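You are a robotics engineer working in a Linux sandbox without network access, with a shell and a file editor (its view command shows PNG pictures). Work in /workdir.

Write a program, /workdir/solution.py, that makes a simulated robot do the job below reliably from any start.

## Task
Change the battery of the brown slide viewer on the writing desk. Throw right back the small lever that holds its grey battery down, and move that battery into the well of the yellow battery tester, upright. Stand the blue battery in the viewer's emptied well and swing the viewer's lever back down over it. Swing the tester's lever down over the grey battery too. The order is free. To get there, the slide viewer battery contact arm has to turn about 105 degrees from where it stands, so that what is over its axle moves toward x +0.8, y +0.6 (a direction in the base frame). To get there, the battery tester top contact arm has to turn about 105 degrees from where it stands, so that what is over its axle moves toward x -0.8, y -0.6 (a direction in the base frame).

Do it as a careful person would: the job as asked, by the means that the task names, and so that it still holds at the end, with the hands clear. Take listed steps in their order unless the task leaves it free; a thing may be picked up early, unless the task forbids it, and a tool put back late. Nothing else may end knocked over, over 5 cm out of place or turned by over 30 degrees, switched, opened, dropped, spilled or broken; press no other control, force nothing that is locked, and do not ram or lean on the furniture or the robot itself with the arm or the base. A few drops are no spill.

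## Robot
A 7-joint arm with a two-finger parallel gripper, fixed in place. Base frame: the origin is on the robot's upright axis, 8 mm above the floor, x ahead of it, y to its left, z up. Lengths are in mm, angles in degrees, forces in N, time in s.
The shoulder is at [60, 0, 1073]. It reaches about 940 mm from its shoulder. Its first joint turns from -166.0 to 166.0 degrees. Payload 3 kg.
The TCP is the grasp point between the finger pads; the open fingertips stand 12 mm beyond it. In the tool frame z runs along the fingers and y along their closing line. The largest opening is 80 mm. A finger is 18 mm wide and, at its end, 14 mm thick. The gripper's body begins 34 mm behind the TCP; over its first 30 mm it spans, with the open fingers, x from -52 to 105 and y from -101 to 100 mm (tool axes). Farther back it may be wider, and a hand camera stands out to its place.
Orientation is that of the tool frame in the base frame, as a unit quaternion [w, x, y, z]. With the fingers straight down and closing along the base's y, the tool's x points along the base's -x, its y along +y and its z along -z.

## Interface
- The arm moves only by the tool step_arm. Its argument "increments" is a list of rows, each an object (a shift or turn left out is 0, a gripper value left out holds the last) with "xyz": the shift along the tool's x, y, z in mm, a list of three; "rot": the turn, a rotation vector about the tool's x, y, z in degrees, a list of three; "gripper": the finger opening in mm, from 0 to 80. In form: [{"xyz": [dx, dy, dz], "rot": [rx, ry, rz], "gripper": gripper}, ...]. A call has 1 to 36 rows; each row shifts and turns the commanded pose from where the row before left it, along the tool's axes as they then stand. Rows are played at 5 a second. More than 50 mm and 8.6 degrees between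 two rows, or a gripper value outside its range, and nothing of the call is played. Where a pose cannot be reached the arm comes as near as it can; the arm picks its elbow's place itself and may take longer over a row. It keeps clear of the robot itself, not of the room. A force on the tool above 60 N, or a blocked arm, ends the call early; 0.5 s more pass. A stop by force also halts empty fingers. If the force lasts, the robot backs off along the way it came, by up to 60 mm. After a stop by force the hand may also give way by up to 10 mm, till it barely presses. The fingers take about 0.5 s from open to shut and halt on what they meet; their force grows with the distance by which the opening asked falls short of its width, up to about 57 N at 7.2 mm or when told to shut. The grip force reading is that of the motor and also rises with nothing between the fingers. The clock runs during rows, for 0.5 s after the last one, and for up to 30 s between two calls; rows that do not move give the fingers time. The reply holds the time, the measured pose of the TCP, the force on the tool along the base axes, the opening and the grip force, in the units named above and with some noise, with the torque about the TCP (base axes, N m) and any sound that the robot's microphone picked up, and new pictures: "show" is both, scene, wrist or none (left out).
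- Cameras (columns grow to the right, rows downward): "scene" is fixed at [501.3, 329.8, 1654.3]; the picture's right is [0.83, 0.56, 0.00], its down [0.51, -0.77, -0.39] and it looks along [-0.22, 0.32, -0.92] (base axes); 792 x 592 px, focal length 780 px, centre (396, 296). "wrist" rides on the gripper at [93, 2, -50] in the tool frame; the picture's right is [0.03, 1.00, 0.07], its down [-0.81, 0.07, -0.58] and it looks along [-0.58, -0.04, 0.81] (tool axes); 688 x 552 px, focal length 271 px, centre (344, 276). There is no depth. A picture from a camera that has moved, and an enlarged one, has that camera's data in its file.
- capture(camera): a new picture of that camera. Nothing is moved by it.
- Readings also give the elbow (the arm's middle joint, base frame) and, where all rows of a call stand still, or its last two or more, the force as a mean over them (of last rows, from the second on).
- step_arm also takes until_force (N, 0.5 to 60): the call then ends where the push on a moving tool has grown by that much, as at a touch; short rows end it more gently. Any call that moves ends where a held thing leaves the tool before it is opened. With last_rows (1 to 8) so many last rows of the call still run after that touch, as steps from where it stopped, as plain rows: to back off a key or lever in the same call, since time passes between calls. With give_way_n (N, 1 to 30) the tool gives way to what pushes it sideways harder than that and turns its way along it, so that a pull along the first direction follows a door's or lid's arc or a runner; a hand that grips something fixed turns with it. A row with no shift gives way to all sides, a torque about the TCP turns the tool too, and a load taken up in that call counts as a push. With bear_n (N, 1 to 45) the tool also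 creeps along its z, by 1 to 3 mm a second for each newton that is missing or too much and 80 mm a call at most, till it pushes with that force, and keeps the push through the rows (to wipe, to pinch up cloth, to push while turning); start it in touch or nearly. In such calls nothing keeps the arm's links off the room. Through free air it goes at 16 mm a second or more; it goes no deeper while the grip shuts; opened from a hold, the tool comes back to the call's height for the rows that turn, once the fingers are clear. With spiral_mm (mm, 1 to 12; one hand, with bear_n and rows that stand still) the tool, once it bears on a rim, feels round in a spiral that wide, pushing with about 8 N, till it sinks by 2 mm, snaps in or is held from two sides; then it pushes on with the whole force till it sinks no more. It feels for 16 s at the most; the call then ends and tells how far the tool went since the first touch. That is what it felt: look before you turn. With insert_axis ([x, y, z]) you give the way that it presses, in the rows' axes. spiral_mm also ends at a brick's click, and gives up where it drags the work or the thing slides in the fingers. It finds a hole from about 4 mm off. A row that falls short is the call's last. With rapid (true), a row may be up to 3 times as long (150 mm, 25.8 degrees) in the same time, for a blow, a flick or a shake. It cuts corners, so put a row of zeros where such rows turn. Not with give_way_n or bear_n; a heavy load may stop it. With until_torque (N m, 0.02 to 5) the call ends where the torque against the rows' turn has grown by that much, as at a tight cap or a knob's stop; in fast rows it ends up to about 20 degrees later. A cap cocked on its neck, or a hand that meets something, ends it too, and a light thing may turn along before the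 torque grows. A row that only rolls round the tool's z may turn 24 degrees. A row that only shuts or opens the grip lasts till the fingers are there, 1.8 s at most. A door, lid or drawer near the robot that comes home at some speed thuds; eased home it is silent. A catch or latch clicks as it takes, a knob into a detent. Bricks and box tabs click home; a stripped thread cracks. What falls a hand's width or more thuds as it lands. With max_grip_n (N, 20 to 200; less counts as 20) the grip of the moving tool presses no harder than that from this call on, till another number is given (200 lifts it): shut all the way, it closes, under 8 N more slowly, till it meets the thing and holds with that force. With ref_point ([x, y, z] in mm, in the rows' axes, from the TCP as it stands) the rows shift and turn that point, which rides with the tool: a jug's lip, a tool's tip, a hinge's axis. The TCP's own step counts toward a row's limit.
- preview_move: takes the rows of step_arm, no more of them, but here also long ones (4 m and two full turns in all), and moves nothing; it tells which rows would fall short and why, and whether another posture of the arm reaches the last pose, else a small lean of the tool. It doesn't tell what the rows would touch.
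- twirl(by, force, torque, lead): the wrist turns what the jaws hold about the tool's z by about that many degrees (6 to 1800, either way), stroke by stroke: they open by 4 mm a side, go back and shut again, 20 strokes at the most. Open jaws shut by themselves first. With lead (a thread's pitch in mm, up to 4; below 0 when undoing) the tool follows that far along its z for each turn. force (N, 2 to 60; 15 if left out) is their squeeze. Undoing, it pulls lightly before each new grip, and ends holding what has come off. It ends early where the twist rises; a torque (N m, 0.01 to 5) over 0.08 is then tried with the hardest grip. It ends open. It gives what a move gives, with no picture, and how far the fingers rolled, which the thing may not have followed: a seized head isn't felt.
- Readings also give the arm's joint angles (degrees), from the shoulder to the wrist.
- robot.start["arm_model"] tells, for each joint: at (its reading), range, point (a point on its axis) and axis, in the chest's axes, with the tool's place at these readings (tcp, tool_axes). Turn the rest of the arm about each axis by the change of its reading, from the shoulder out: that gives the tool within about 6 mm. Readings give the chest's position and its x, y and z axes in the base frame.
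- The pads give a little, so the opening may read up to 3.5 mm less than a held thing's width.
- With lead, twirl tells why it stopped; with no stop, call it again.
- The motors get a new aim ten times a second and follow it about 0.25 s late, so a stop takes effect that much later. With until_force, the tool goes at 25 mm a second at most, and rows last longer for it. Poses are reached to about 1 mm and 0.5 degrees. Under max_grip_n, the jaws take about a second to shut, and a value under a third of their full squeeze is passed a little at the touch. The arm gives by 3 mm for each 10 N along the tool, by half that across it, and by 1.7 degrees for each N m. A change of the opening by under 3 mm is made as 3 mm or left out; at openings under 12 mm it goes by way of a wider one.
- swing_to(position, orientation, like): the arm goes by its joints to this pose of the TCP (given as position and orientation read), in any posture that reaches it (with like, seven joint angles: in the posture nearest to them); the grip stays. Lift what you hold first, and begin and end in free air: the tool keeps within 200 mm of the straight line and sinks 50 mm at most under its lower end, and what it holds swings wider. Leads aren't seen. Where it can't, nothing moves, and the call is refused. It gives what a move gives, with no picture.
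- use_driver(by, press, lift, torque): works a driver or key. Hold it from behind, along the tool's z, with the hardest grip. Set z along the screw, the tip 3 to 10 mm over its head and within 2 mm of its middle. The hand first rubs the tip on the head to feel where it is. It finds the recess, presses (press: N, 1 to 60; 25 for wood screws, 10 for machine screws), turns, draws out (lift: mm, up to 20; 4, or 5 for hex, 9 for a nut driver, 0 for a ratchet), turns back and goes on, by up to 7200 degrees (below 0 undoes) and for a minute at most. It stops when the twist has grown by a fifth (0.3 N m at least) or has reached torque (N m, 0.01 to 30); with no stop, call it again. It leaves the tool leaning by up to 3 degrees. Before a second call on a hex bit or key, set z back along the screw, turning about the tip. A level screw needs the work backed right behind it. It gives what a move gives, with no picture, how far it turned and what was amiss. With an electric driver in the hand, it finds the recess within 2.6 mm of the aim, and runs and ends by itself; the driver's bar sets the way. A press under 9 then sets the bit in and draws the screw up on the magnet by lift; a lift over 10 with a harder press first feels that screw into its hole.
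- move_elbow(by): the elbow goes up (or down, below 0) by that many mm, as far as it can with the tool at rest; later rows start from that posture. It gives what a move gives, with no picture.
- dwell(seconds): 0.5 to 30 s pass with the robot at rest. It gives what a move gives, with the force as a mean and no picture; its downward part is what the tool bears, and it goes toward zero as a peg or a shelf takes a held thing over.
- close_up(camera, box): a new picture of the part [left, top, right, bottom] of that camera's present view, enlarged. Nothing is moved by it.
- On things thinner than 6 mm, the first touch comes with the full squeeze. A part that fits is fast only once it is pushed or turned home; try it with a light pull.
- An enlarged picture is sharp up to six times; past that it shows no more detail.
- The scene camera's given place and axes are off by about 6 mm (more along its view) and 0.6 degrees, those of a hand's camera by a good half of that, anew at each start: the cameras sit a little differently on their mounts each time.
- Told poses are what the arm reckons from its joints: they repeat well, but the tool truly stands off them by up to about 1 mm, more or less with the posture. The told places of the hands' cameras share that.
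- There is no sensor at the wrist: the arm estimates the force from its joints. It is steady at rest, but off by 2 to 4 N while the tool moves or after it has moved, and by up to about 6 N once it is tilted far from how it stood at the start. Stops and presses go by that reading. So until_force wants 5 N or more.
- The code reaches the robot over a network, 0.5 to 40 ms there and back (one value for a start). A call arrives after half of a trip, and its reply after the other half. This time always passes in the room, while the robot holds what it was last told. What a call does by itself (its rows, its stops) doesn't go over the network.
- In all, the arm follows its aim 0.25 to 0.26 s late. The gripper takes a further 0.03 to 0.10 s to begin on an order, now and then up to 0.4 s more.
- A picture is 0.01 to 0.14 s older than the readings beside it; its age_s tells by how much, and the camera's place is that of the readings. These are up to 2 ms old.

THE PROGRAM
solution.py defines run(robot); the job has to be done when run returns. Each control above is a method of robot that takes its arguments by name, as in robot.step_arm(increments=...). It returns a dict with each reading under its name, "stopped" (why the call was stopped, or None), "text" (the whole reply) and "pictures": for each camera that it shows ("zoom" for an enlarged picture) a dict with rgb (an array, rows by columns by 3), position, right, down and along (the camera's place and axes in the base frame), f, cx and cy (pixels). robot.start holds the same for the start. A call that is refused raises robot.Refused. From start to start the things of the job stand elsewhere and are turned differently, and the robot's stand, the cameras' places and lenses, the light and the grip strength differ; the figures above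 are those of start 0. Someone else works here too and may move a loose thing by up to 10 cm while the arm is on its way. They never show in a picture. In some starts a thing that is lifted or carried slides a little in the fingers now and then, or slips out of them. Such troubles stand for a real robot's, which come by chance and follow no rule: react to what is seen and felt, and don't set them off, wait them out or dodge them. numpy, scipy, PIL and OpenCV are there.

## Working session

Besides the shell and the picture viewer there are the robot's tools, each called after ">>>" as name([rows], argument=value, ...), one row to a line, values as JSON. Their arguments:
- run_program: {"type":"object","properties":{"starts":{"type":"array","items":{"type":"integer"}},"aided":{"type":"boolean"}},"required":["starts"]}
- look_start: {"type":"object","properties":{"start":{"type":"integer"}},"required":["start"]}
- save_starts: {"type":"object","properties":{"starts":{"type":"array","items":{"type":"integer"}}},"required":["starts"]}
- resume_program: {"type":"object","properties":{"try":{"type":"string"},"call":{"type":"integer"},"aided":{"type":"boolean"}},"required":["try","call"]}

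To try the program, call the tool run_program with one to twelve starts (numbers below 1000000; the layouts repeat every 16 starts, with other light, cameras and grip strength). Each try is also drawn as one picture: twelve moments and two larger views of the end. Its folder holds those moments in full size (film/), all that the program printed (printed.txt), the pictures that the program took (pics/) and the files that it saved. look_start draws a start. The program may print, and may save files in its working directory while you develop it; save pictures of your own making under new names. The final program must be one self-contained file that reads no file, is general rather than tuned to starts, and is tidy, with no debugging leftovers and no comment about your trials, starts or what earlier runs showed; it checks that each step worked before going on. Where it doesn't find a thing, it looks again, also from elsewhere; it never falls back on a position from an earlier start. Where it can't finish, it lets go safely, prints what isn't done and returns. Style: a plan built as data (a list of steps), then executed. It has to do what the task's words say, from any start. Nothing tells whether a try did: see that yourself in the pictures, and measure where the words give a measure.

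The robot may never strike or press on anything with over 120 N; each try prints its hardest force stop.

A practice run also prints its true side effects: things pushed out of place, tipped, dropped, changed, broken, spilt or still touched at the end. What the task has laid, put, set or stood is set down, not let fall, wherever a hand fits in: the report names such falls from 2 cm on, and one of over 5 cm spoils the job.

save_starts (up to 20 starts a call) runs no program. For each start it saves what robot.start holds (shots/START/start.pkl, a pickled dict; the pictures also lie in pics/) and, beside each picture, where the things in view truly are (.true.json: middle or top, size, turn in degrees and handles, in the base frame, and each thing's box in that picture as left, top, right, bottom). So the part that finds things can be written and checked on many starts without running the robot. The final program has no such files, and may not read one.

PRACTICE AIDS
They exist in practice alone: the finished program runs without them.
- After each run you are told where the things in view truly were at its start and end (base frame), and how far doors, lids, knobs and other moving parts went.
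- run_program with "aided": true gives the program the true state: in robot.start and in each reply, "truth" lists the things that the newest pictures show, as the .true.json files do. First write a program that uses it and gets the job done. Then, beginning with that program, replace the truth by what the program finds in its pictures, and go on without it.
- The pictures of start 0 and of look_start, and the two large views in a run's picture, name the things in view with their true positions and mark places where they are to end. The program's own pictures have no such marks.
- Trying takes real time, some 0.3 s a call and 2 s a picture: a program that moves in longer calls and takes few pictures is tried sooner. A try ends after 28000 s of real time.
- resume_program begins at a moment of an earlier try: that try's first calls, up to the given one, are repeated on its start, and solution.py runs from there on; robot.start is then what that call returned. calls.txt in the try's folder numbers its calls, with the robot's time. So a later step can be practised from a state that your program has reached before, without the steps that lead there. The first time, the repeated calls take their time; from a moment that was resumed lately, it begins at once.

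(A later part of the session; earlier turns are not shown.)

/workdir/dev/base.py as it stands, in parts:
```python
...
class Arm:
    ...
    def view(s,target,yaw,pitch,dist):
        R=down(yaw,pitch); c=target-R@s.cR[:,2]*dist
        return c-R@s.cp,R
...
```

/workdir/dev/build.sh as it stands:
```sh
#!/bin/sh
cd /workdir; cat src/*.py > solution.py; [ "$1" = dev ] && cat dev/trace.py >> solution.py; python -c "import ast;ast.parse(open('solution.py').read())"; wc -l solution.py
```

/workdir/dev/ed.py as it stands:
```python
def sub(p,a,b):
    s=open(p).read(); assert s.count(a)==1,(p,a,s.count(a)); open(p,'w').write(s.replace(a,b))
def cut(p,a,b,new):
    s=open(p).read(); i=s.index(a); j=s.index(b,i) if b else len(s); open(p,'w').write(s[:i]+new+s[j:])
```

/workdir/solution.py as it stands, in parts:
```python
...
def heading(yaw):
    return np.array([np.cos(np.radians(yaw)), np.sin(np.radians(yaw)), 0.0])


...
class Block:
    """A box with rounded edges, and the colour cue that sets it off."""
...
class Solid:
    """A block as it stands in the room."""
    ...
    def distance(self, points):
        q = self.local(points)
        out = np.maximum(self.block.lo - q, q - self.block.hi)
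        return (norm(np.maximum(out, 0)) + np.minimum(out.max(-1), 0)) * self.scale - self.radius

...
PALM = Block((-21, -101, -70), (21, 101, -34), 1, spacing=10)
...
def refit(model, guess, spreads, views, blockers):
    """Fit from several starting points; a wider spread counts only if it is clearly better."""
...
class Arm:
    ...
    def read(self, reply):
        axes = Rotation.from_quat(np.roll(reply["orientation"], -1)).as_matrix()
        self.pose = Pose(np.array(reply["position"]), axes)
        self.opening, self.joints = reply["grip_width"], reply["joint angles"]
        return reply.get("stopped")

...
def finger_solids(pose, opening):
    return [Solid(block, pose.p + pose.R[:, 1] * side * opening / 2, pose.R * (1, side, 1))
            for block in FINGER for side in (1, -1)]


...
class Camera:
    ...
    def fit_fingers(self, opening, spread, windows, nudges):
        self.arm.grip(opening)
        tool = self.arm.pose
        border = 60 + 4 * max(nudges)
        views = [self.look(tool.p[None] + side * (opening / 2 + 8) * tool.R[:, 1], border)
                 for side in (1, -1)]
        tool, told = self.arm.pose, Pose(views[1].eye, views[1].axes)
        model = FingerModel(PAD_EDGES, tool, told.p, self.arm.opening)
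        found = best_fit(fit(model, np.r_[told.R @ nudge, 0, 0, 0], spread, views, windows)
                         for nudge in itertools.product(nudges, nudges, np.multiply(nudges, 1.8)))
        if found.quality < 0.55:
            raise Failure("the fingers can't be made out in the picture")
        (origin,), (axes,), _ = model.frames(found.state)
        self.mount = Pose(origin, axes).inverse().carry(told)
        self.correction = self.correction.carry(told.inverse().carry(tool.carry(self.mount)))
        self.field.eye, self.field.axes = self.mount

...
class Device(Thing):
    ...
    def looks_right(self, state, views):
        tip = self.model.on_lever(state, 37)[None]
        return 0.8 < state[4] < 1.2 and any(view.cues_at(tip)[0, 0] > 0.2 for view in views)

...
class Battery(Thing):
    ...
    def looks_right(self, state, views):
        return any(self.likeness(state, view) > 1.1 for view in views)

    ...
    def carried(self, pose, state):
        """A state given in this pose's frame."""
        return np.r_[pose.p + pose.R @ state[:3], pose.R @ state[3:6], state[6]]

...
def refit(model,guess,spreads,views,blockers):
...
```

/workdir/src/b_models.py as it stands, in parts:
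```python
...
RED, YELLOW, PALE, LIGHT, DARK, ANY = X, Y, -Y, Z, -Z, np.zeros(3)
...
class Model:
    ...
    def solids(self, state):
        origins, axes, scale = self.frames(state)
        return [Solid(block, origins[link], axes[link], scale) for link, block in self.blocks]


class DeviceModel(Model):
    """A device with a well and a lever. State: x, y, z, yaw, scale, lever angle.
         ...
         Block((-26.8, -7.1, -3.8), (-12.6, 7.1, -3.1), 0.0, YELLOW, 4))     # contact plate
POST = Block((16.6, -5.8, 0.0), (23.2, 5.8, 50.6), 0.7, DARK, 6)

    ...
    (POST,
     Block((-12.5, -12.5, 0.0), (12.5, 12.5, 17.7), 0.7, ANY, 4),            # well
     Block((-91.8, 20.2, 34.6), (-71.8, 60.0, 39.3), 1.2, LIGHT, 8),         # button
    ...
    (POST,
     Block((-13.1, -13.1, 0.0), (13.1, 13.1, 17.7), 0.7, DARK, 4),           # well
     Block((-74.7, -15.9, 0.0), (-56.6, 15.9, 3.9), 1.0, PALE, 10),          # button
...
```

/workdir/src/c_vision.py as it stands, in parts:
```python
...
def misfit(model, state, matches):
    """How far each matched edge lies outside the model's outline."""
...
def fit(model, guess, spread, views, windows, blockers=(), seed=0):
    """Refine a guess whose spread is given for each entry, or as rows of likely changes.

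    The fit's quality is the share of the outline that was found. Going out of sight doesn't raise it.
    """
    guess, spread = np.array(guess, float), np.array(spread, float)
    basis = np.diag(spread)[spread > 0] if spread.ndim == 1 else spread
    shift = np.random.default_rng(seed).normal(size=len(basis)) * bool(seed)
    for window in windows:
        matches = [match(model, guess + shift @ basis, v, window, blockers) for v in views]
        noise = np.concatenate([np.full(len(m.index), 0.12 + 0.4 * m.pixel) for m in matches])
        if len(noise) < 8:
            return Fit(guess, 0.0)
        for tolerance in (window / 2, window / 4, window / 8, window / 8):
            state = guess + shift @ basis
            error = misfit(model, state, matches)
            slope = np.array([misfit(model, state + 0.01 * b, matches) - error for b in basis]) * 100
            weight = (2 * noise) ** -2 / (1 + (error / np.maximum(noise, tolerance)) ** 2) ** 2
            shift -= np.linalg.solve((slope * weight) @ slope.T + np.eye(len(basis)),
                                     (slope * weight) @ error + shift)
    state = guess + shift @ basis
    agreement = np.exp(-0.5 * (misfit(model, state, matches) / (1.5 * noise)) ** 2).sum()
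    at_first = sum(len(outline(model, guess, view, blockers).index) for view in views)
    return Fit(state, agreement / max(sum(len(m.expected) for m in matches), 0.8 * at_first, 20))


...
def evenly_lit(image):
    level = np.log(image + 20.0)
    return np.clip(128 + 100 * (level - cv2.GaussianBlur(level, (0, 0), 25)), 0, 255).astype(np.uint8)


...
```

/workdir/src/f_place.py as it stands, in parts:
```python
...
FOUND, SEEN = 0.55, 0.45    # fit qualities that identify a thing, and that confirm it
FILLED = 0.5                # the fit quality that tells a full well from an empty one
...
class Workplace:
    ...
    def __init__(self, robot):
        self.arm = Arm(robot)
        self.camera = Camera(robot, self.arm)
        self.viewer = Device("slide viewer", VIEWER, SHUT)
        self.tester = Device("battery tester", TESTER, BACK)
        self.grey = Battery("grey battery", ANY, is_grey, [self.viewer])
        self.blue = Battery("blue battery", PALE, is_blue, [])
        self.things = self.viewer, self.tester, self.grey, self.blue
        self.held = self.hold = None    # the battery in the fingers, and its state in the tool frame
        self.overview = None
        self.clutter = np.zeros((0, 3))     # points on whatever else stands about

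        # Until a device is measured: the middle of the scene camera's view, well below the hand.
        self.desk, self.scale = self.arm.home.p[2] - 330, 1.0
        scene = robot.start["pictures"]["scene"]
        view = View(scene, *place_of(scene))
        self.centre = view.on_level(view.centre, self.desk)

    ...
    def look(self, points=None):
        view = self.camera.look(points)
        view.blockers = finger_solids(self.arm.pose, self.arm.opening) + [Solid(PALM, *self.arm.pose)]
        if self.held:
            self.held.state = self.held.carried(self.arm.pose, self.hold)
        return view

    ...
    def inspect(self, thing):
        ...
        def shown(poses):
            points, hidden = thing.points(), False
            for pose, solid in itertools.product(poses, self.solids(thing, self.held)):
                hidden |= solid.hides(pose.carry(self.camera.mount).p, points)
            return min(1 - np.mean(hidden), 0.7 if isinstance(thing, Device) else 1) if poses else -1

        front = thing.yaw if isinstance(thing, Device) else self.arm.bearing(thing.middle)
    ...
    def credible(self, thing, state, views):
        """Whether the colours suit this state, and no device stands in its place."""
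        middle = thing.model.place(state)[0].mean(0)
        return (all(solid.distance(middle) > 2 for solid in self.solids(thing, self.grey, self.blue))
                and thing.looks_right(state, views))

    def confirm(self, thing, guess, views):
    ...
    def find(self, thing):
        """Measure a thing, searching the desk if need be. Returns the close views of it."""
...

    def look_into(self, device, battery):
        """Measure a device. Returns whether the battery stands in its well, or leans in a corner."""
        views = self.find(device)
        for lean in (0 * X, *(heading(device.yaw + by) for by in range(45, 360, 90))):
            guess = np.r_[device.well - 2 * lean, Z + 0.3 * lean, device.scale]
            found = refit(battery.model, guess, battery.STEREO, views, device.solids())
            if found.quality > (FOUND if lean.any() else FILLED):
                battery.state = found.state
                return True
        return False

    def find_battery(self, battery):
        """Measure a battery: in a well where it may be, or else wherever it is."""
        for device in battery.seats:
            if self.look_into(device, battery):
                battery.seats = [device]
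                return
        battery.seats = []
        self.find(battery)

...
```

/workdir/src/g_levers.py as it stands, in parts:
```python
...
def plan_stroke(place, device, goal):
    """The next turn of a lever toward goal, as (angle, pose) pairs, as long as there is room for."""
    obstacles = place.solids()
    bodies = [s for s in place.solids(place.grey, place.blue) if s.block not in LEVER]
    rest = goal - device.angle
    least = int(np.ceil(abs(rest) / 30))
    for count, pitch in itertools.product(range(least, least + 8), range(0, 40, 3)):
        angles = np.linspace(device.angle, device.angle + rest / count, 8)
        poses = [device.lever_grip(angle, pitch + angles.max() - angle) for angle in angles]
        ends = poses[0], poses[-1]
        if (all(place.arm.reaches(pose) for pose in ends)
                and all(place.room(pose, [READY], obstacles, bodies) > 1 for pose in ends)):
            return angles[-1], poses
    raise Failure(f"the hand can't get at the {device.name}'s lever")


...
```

```bash
cd /workdir && sh dev/build.sh; awk '/FAULT/{f=1} f' runs/020_start20/printed.txt | grep -v '^\s*$' | cut -c1-140 | awk '/grip yaw/{print; exit} /confirm/{if(++n%2)next} {print}' | head -70; grep -n "STEP move\|confirm B\|look_into" runs/020_start41/printed.txt | cut -c1-130 | head -24
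```

```text
1409 solution.py
Trying FAULT drop
    call 102 t 140.8 [494.4, 504.5, 949.3] F [0.7, 0.6, 0.5] w 0.0 16.6 q4 111.7  ['heard: thud']
  21 track T q0.83 [494.  504.3 732.6] yaw 26.5 k 0.935 ang 109.3 moved 0.3 err [-1.2 -0.2 -1.4  0.5 -0.7]
  22 track T q0.85 [494.4 504.  732.5] yaw 26.5 k 0.935 ang 109.6 moved 0.5 err [-1.  -0.6 -1.5  0.5 -0.4]
  0 hold H q0.00 [] [495.1 505.  787.6] tilt 0.3 change [0. 0. 0.] err [  27.3 -127.7   -6.     0. ]
Trying to move the grey battery into the tester: the grey battery has left the fingers
    call 111 t 152.0 [494.9, 504.8, 830.6] F [0.3, 0.3, 0.8] w 31.9 0.0 q4 110.0  []
  24 confirm T q0.76 [494.  504.3 732.7] yaw 26.5 k 0.934 ang 110.0 moved 0.0 err [-1.2 -0.2 -1.3  0.5  0. ]
  26 confirm T q0.78 [493.8 504.3 733.4] yaw 26.5 k 0.933 ang 109.4 moved 0.0 err [-1.4 -0.1 -0.6  0.5 -0.6]
  27 look_into B q0.24 [500. 498. 734.] tilt 0.0 moved 8.9 err [  11.9 -138.5  -59.5    0. ]
  28 look_into B q0.25 [499.2 497.5 733.3] tilt 16.7 moved 7.8 err [  15.9 -133.9  -61.2    0. ]
  29 look_into B q0.23 [495.7 502.2 734. ] tilt 16.7 moved 1.6 err [   5.4 -127.9  -60.5    0. ]
  30 look_into B q0.25 [494.7 503.9 734.4] tilt 16.7 moved 2.5 err [   5.1 -135.4  -60.1    0. ]
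  31 look_into B q0.19 [489.8 504.1 733.2] tilt 16.7 moved 2.2 err [  10.4 -133.2  -61.3    0. ]
  33 confirm V q0.81 [422.1 621.6 776.5] yaw 54.6 k 0.930 ang 111.0 moved 0.0 err [-1.6 -0.1 -0.5  0.6  1. ]
  34 look_into B q0.44 [424.6 614.6 777.9] tilt 0.0 moved 7.6 err [ -0.6   0.1 -15.7   0. ]
  35 look_into B q0.30 [428.2 612.6 777.6] tilt 16.7 moved 9.2 err [  4.7   0.7 -17.    0. ]
  36 look_into B q0.35 [424.3 619.5 775.3] tilt 16.7 moved 2.7 err [ -1.3   8.  -19.3   0. ]
  37 look_into B q0.38 [422.7 626.3 777.1] tilt 16.7 moved 3.0 err [  3.2   3.6 -17.5   0. ]
  38 look_into B q0.42 [424.7 615.8 778.4] tilt 16.7 moved 7.3 err [  5.2  -4.1 -16.2   0. ]
  40 confirm B q0.40 [485.1 501.9 713.1] tilt 0.0 moved 2.1 err [ -49.3 -118.2  -80.5    0. ]
  42 confirm B q0.26 [609.2 515.2 709.2] tilt 90.0 moved 14.2 err [ -87.7 -165.6 -107.8    0. ]
  44 confirm B q0.66 [464.6 523.5 714.6] tilt 90.0 moved 0.4 err [  72.3   74.1 -102.4    0. ]
  46 confirm B q0.09 [453.7 632.3 749.8] tilt 90.0 moved 1.6 err [ -1.3 -52.  -67.2   0. ]
  48 confirm B q0.09 [393.1 656.2 743.7] tilt 90.0 moved 0.8 err [-45.7 -40.3 -73.3   0. ]
  50 confirm B q0.17 [585.4 475.6 833.9] tilt 90.0 moved 2.2 err [  15.9 -189.    16.9    0. ]
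  52 confirm B q0.10 [476.5 659.8 717.5] tilt 90.0 moved 1.4 err [ 50.6 -36.8 -99.5   0. ]
  54 confirm B q0.27 [595.9 529.  709.8] tilt 90.0 moved 3.4 err [ -75.4 -151.8 -107.2    0. ]
  56 confirm B q0.16 [411.7 793.7 699.2] tilt 90.0 moved 8.4 err [ 163.9   99.5 -117.8    0. ]
  58 confirm B q0.32 [806.5 261.1 705.9] tilt 90.0 moved 8.2 err [ 207.9 -451.4 -111.1    0. ]
  60 confirm B q0.54 [758.6 351.9 712.9] tilt 90.0 moved 0.2 err [ 185.9 -379.1 -104.1    0. ]
Trying to move the grey battery into the tester: the grey battery is nowhere to be seen
  62 confirm T q0.78 [494.  504.  733.1] yaw 26.5 k 0.934 ang 109.4 moved 0.1 err [-1.3 -0.5 -0.9  0.5 -0.6]
  64 confirm B q0.44 [495.9 506.7 711.5] tilt 0.0 moved 1.8 err [ -37.9 -123.8  -82.1    0. ]
  66 confirm B q0.12 [585.8 513.8 747. ] tilt 90.0 moved 4.1 err [ -90.3 -140.7  -70.     0. ]
  68 confirm B q0.18 [429.  633.7 792.1] tilt 90.0 moved 11.7 err [ 30.8  26.1 -24.9   0. ]
  70 confirm B q0.70 [388.9 666.9 762.3] tilt 89.3 moved 2.7 err [ -5.3  41.5 -54.4   0. ]
  72 confirm B q0.24 [513.4 592.1 726. ] tilt 90.0 moved 0.5 err [ 57.  -88.8 -91.    0. ]
  74 confirm B q0.00 [502.  591.  713.9] tilt 90.0 moved 0.0 err [  48.4  -77.3 -103.1    0. ]
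  76 confirm B q0.25 [408.2 594.1 837.2] tilt 90.0 moved 0.7 err [-3.7 -1.6 20.2  0. ]
  78 confirm B q0.14 [482.4 487.5 775.2] tilt 90.0 moved 2.4 err [130.2 -36.9 -41.8   0. ]
  80 confirm B q0.18 [592.9 663.6 696.7] tilt 90.0 moved 4.3 err [ 165.8 -104.  -120.3    0. ]
  82 confirm B q0.12 [605.7 501.9 750.1] tilt 90.0 moved 2.2 err [  41.4 -185.1  -66.9    0. ]
  84 confirm B q0.24 [369.8 768.9 707.8] tilt 90.0 moved 2.7 err [ 141.6  121.5 -109.2    0. ]
  86 confirm B q0.35 [764.8 304.4 705.3] tilt 90.0 moved 0.2 err [ 196.5 -442.1 -111.7    0. ]
Trying to move the grey battery into the tester: the grey battery is nowhere to be seen
  88 confirm T q0.76 [494.2 504.  732.9] yaw 26.5 k 0.934 ang 109.5 moved 0.1 err [-1.2 -0.6 -1.1  0.5 -0.5]
  90 confirm B q0.52 [497.3 503.9 711.6] tilt 0.0 moved 1.7 err [ -39.2 -126.6  -82.     0. ]
  92 confirm B q0.26 [609.1 514.2 710.7] tilt 90.0 moved 13.1 err [ -90.  -164.7 -106.3    0. ]
  94 confirm B q0.17 [392.3 579.  829.8] tilt 90.0 moved 11.2 err [-25.    3.8  12.8   0. ]
  96 confirm B q0.36 [394.4 669.8 751.5] tilt 90.0 moved 1.1 err [ 34.6  29.2 -65.5   0. ]
  98 confirm B q0.74 [424.9 614.3 792.7] tilt 0.0 moved 4.5 err [-0.7 -0.3 -0.8  0. ]
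  chart clutter 10764 bare 78
  grip yaw 59 pitch 18 open 32 hold [13.3 -0.  40.9] room 9.7  seat -2.1 -6
33:STEP move the grey battery into the tester call 80
38:  17 look_into B q0.78 [438.4 589.5 910.8] tilt 0.0 moved 0.2 err [-0.2  0.8  0.1  0. ]
56:  27 look_into B q0.20 [518.9 459.8 862.3] tilt 0.0 moved 5.2 err [ -3.7 -55.2  32.5   0. ]
57:  28 look_into B q0.22 [515.9 451.3 861.7] tilt 16.7 moved 2.7 err [ -6.5 -53.7  30.7   0. ]
58:  29 look_into B q0.25 [519.4 454.  861.3] tilt 16.7 moved 1.3 err [-13.1 -55.2  30.4   0. ]
59:  30 look_into B q0.22 [517.5 458.2 860.3] tilt 16.7 moved 1.2 err [-10.7 -61.7  29.4   0. ]
60:  31 look_into B q0.24 [513.7 453.2 860.9] tilt 16.7 moved 2.7 err [ -5.8 -61.9  30.    0. ]
63:  34 look_into B q0.21 [444.7 584.8 912.2] tilt 0.0 moved 7.8 err [10.  89.8 82.4  0. ]
64:  35 look_into B q0.26 [436.7 584.6 912.6] tilt 16.7 moved 3.2 err [  8.2 100.2  81.6   0. ]
65:  36 look_into B q0.27 [439.2 587.1 910.8] tilt 16.7 moved 2.5 err [ 0.7 99.6 79.8  0. ]
66:  37 look_into B q0.26 [438.7 591.2 911.5] tilt 16.7 moved 0.2 err [ 3.7 92.4 80.4  0. ]
67:  38 look_into B q0.29 [435.1 588.2 912. ] tilt 16.7 moved 1.8 err [10.  93.1 81.   0. ]
68:  39 confirm B q0.51 [517.6 457.9 830.4] tilt 0.0 moved 2.3 err [ -5.5 -55.9   0.6   0. ]
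69:  40 confirm B q0.37 [512.6 455.3 837.3] tilt 0.0 moved 1.8 err [-11.  -54.8   7.5   0. ]
70:  41 confirm B q0.78 [486.  505.  830.4] tilt 0.0 moved 0.6 err [-0.8  0.7  0.5  0. ]
71:  42 confirm B q0.79 [486.  505.  830.4] tilt 0.0 moved 0.6 err [-0.8  0.7  0.5  0. ]
86:  48 confirm B q0.76 [511.7 259.  830.5] tilt 0.0 moved 0.8 err [-0.2  0.2  0.6  0. ]
87:  49 confirm B q0.76 [511.7 259.  830.5] tilt 0.0 moved 0.1 err [-0.3  0.2  0.6  0. ]
103:  57 look_into B q0.73 [517.2 455.1 860.7] tilt 0.0 moved 0.7 err [-0.6  0.5 -0.1  0. ]
107:  60 confirm B q0.72 [271.4 657.1 830.7] tilt 0.0 moved 3.8 err [-0.9 -0.6  0.9  0. ]
108:  61 confirm B q0.73 [271.7 657.3 830.4] tilt 0.0 moved 0.1 err [-0.5 -0.5  0.6  0. ]
123:  69 look_into B q0.72 [437.2 588.7 910.9] tilt 0.0 moved 1.3 err [ 0.  -0.4  0.1  0. ]
175:  90 look_into B q0.87 [516.5 455.1 860. ] tilt 0.0 moved 1.3 err [ 1.1  0.5 -0.9  1. ]
179:  93 look_into B q0.79 [442.8 592.3 910.4] tilt 0.0 moved 1.6 err [ 0.9 -0.2 -0.5  1. ]
```

View /workdir/runs/020_start20/film.png

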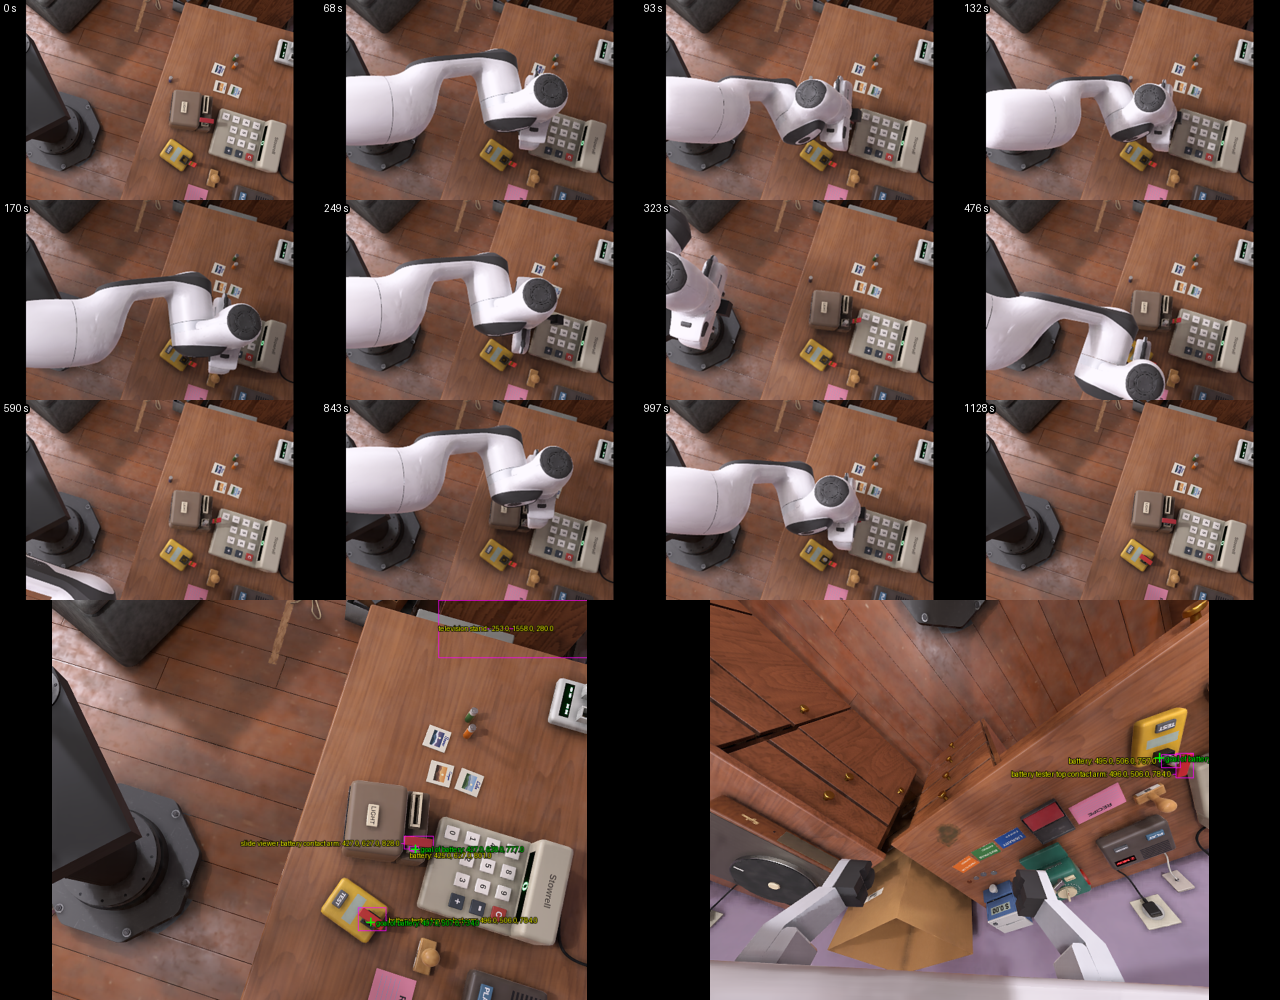

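```bash
cd /workdir && cat > /tmp/e.py <<'E'
exec(open('dev/ed.py').read())
f='src/f_place.py'
cut(f,'    def look_into(','    def find_battery(','''    def look_into(self, device, battery):
        """Measure a device. Returns whether the battery is at its well."""
        views = self.find(device)
        leans = [heading(device.yaw + by) for by in range(45, 360, 90)]
        ways = [(0 * Z, Z, FILLED),                                     # standing in it
                *((-2 * lean, Z + 0.3 * lean, FOUND) for lean in leans),    # leaning in a corner
                (DeviceModel.RIM * device.scale * Z, Z, FOUND)]         # standing on its rim
        for offset, up, needed in ways:
            guess = np.r_[device.well + offset, up, device.scale]
            found = refit(battery.model, guess, battery.STEREO, views, device.solids())
            if found.quality > needed:
                battery.state = found.state
                return True
        return False

''')
sub(f,'''        ways = [(0 * Z, Z, FILLED),                                     # standing in it
                *((-2 * lean, Z + 0.3 * lean, FOUND) for lean in leans),    # leaning in a corner
                (DeviceModel.RIM * device.scale * Z, Z, FOUND)]         # standing on its rim
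''','''        ways = [(0 * Z, Z, FILLED),                                         # standing in it
                *((-2 * lean, Z + 0.3 * lean, FOUND) for lean in leans),    # leaning in a corner
                (RIM * device.scale * Z, Z, FOUND)]                         # standing on its rim
''')
b='src/b_models.py'
sub(b,'POST = Block(','RIM = 17.7      # the height of a well\nPOST = Block(')
sub(b,'(12.5, 12.5, 17.7), 0.7, ANY, 4),    ','(12.5, 12.5, RIM), 0.7, ANY, 4),     ')
sub(b,'(13.1, 13.1, 17.7), 0.7, DARK, 4),   ','(13.1, 13.1, RIM), 0.7, DARK, 4),    ')
E
python /tmp/e.py && sh dev/build.sh && awk 'length>100{print FILENAME": "FNR": "length}' src/*.py; grep -n -B3 '^# -----' solution.py | grep -v '^--$' | cut -c1-60; grep -n -i "start\b\|trial\|run " solution.py | grep '#\|"""'; tail -c 50 solution.py | xxd | tail -1
```

```text
1414 solution.py
src/c_vision.py: 113: 102
src/c_vision.py: 126: 101
src/c_vision.py: 193: 102
src/f_place.py: 25: 101
src/f_place.py: 82: 102
src/f_place.py: 113: 101
src/f_place.py: 130: 101
src/g_levers.py: 4: 101
28-    """A step did not work."""
29-
30-
31:# -------------------------------------------------------
147-    return least
148-
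149-
150:# ------------------------------------------------------
290-     Block((-85.0, -39.1, -27.9), (19.0, 39.1, 0.0), 8.3
291-    LEVER, axle=(20.1, 0.0, 53.6), floor=27.9)
292-
293:# ------------------------------------------------------
507-
508-
509-
510:# ------------------------------------------------------
651-        self.white = white / white.mean()
652-
653-
654:# ------------------------------------------------------
780-        return norm(off[:2]) < 6.5 and abs(off[2]) < 5 a
781-
782-
783:# ------------------------------------------------------
1063-        self.hold = battery.carried(tool.inverse(), bat
1064-
1065-
1066:# -----------------------------------------------------
1115-    raise Failure(f"the {device.name}'s lever stands at
1116-
1117-
1118:# -----------------------------------------------------
1305-    raise Failure(f"the {battery.name} won't go into th
1306-
1307-
1308:# -----------------------------------------------------
263:# Edges of one finger's dark pad: start, end, outward direction and cue.bash: xxd: command not found
```

```bash
cd /workdir && cat > /tmp/e.py <<'E'
exec(open('dev/ed.py').read())
import glob
c,f,g='src/c_vision.py','src/f_place.py','src/g_levers.py'
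sub(c,"that was found. Going out of sight doesn't raise it.","that was found; hiding doesn't raise it.")
sub(c,'''            slope = np.array([misfit(model, state + 0.01 * b, matches) - error for b in basis]) * 100
''','''            slope = 100 * (np.array([misfit(model, state + b / 100, matches) for b in basis]) - error)
'''.replace('100 * (np.array([misfit(model, state + b / 100, matches) for b in basis]) - error)','np.array([misfit(model, state + b / 100, matches) - error for b in basis]) * 100'))
sub(c,'''    return np.clip(128 + 100 * (level - cv2.GaussianBlur(level, (0, 0), 25)), 0, 255).astype(np.uint8)
''','''    detail = level - cv2.GaussianBlur(level, (0, 0), 25)
    return np.clip(128 + 100 * detail, 0, 255).astype(np.uint8)
''')
sub(f,"# the battery in the fingers, and its state in the tool frame","# the battery in the fingers, and its state in tool axes")
sub(f,'''        view.blockers = finger_solids(self.arm.pose, self.arm.opening) + [Solid(PALM, *self.arm.pose)]
        if self.held:
            self.held.state = self.held.carried(self.arm.pose, self.hold)
''','''        tool = self.arm.pose
        view.blockers = finger_solids(tool, self.arm.opening) + [Solid(PALM, *tool)]
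        if self.held:
            self.held.state = self.held.carried(tool, self.hold)
''')
sub(f,'''            return min(1 - np.mean(hidden), 0.7 if isinstance(thing, Device) else 1) if poses else -1
''','''            enough = 0.7 if isinstance(thing, Device) else 1
            return min(1 - np.mean(hidden), enough) if poses else -1
''')
sub(f,'''        return (all(solid.distance(middle) > 2 for solid in self.solids(thing, self.grey, self.blue))
                and thing.looks_right(state, views))
''','''        devices = self.solids(thing, self.grey, self.blue)
        return all(s.distance(middle) > 2 for s in devices) and thing.looks_right(state, views)
''')
sub(g,'"""The next turn of a lever toward goal, as (angle, pose) pairs, as long as there is room for."""','"""The next turn of a lever toward goal that there is room for: its end angle and its poses."""')
for k,p in enumerate(sorted(glob.glob('src/*.py'))):
    s=open(p).read().strip('\n')+'\n'
    open(p,'w').write(s if k==0 else '\n\n'+s)
E
python /tmp/e.py && sh dev/build.sh && awk 'length>100{print FNR": "length}' solution.py; python - <<'E'
import ast,re,collections
s=open('/workdir/solution.py').read(); t=ast.parse(s)
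print('triple blank lines',len(re.findall(r'\n{4,}',s)))
names=[n.name for n in ast.walk(t) if isinstance(n,(ast.FunctionDef,ast.ClassDef))]+[x.id for n in t.body if isinstance(n,ast.Assign) for tg in n.targets for x in ast.walk(tg) if isinstance(x,ast.Name)]
print('unused',[n for n in set(names) if len(re.findall(r'\b'+n+r'\b',s))<2])
print('file access',re.findall(r'open\(|pickle|imwrite|truth',s))
E
python -c "import solution"; cp solution.py dev/sol_021.py
```

```text
1417 solution.py
triple blank lines 0
unused ['run']
file access []
```

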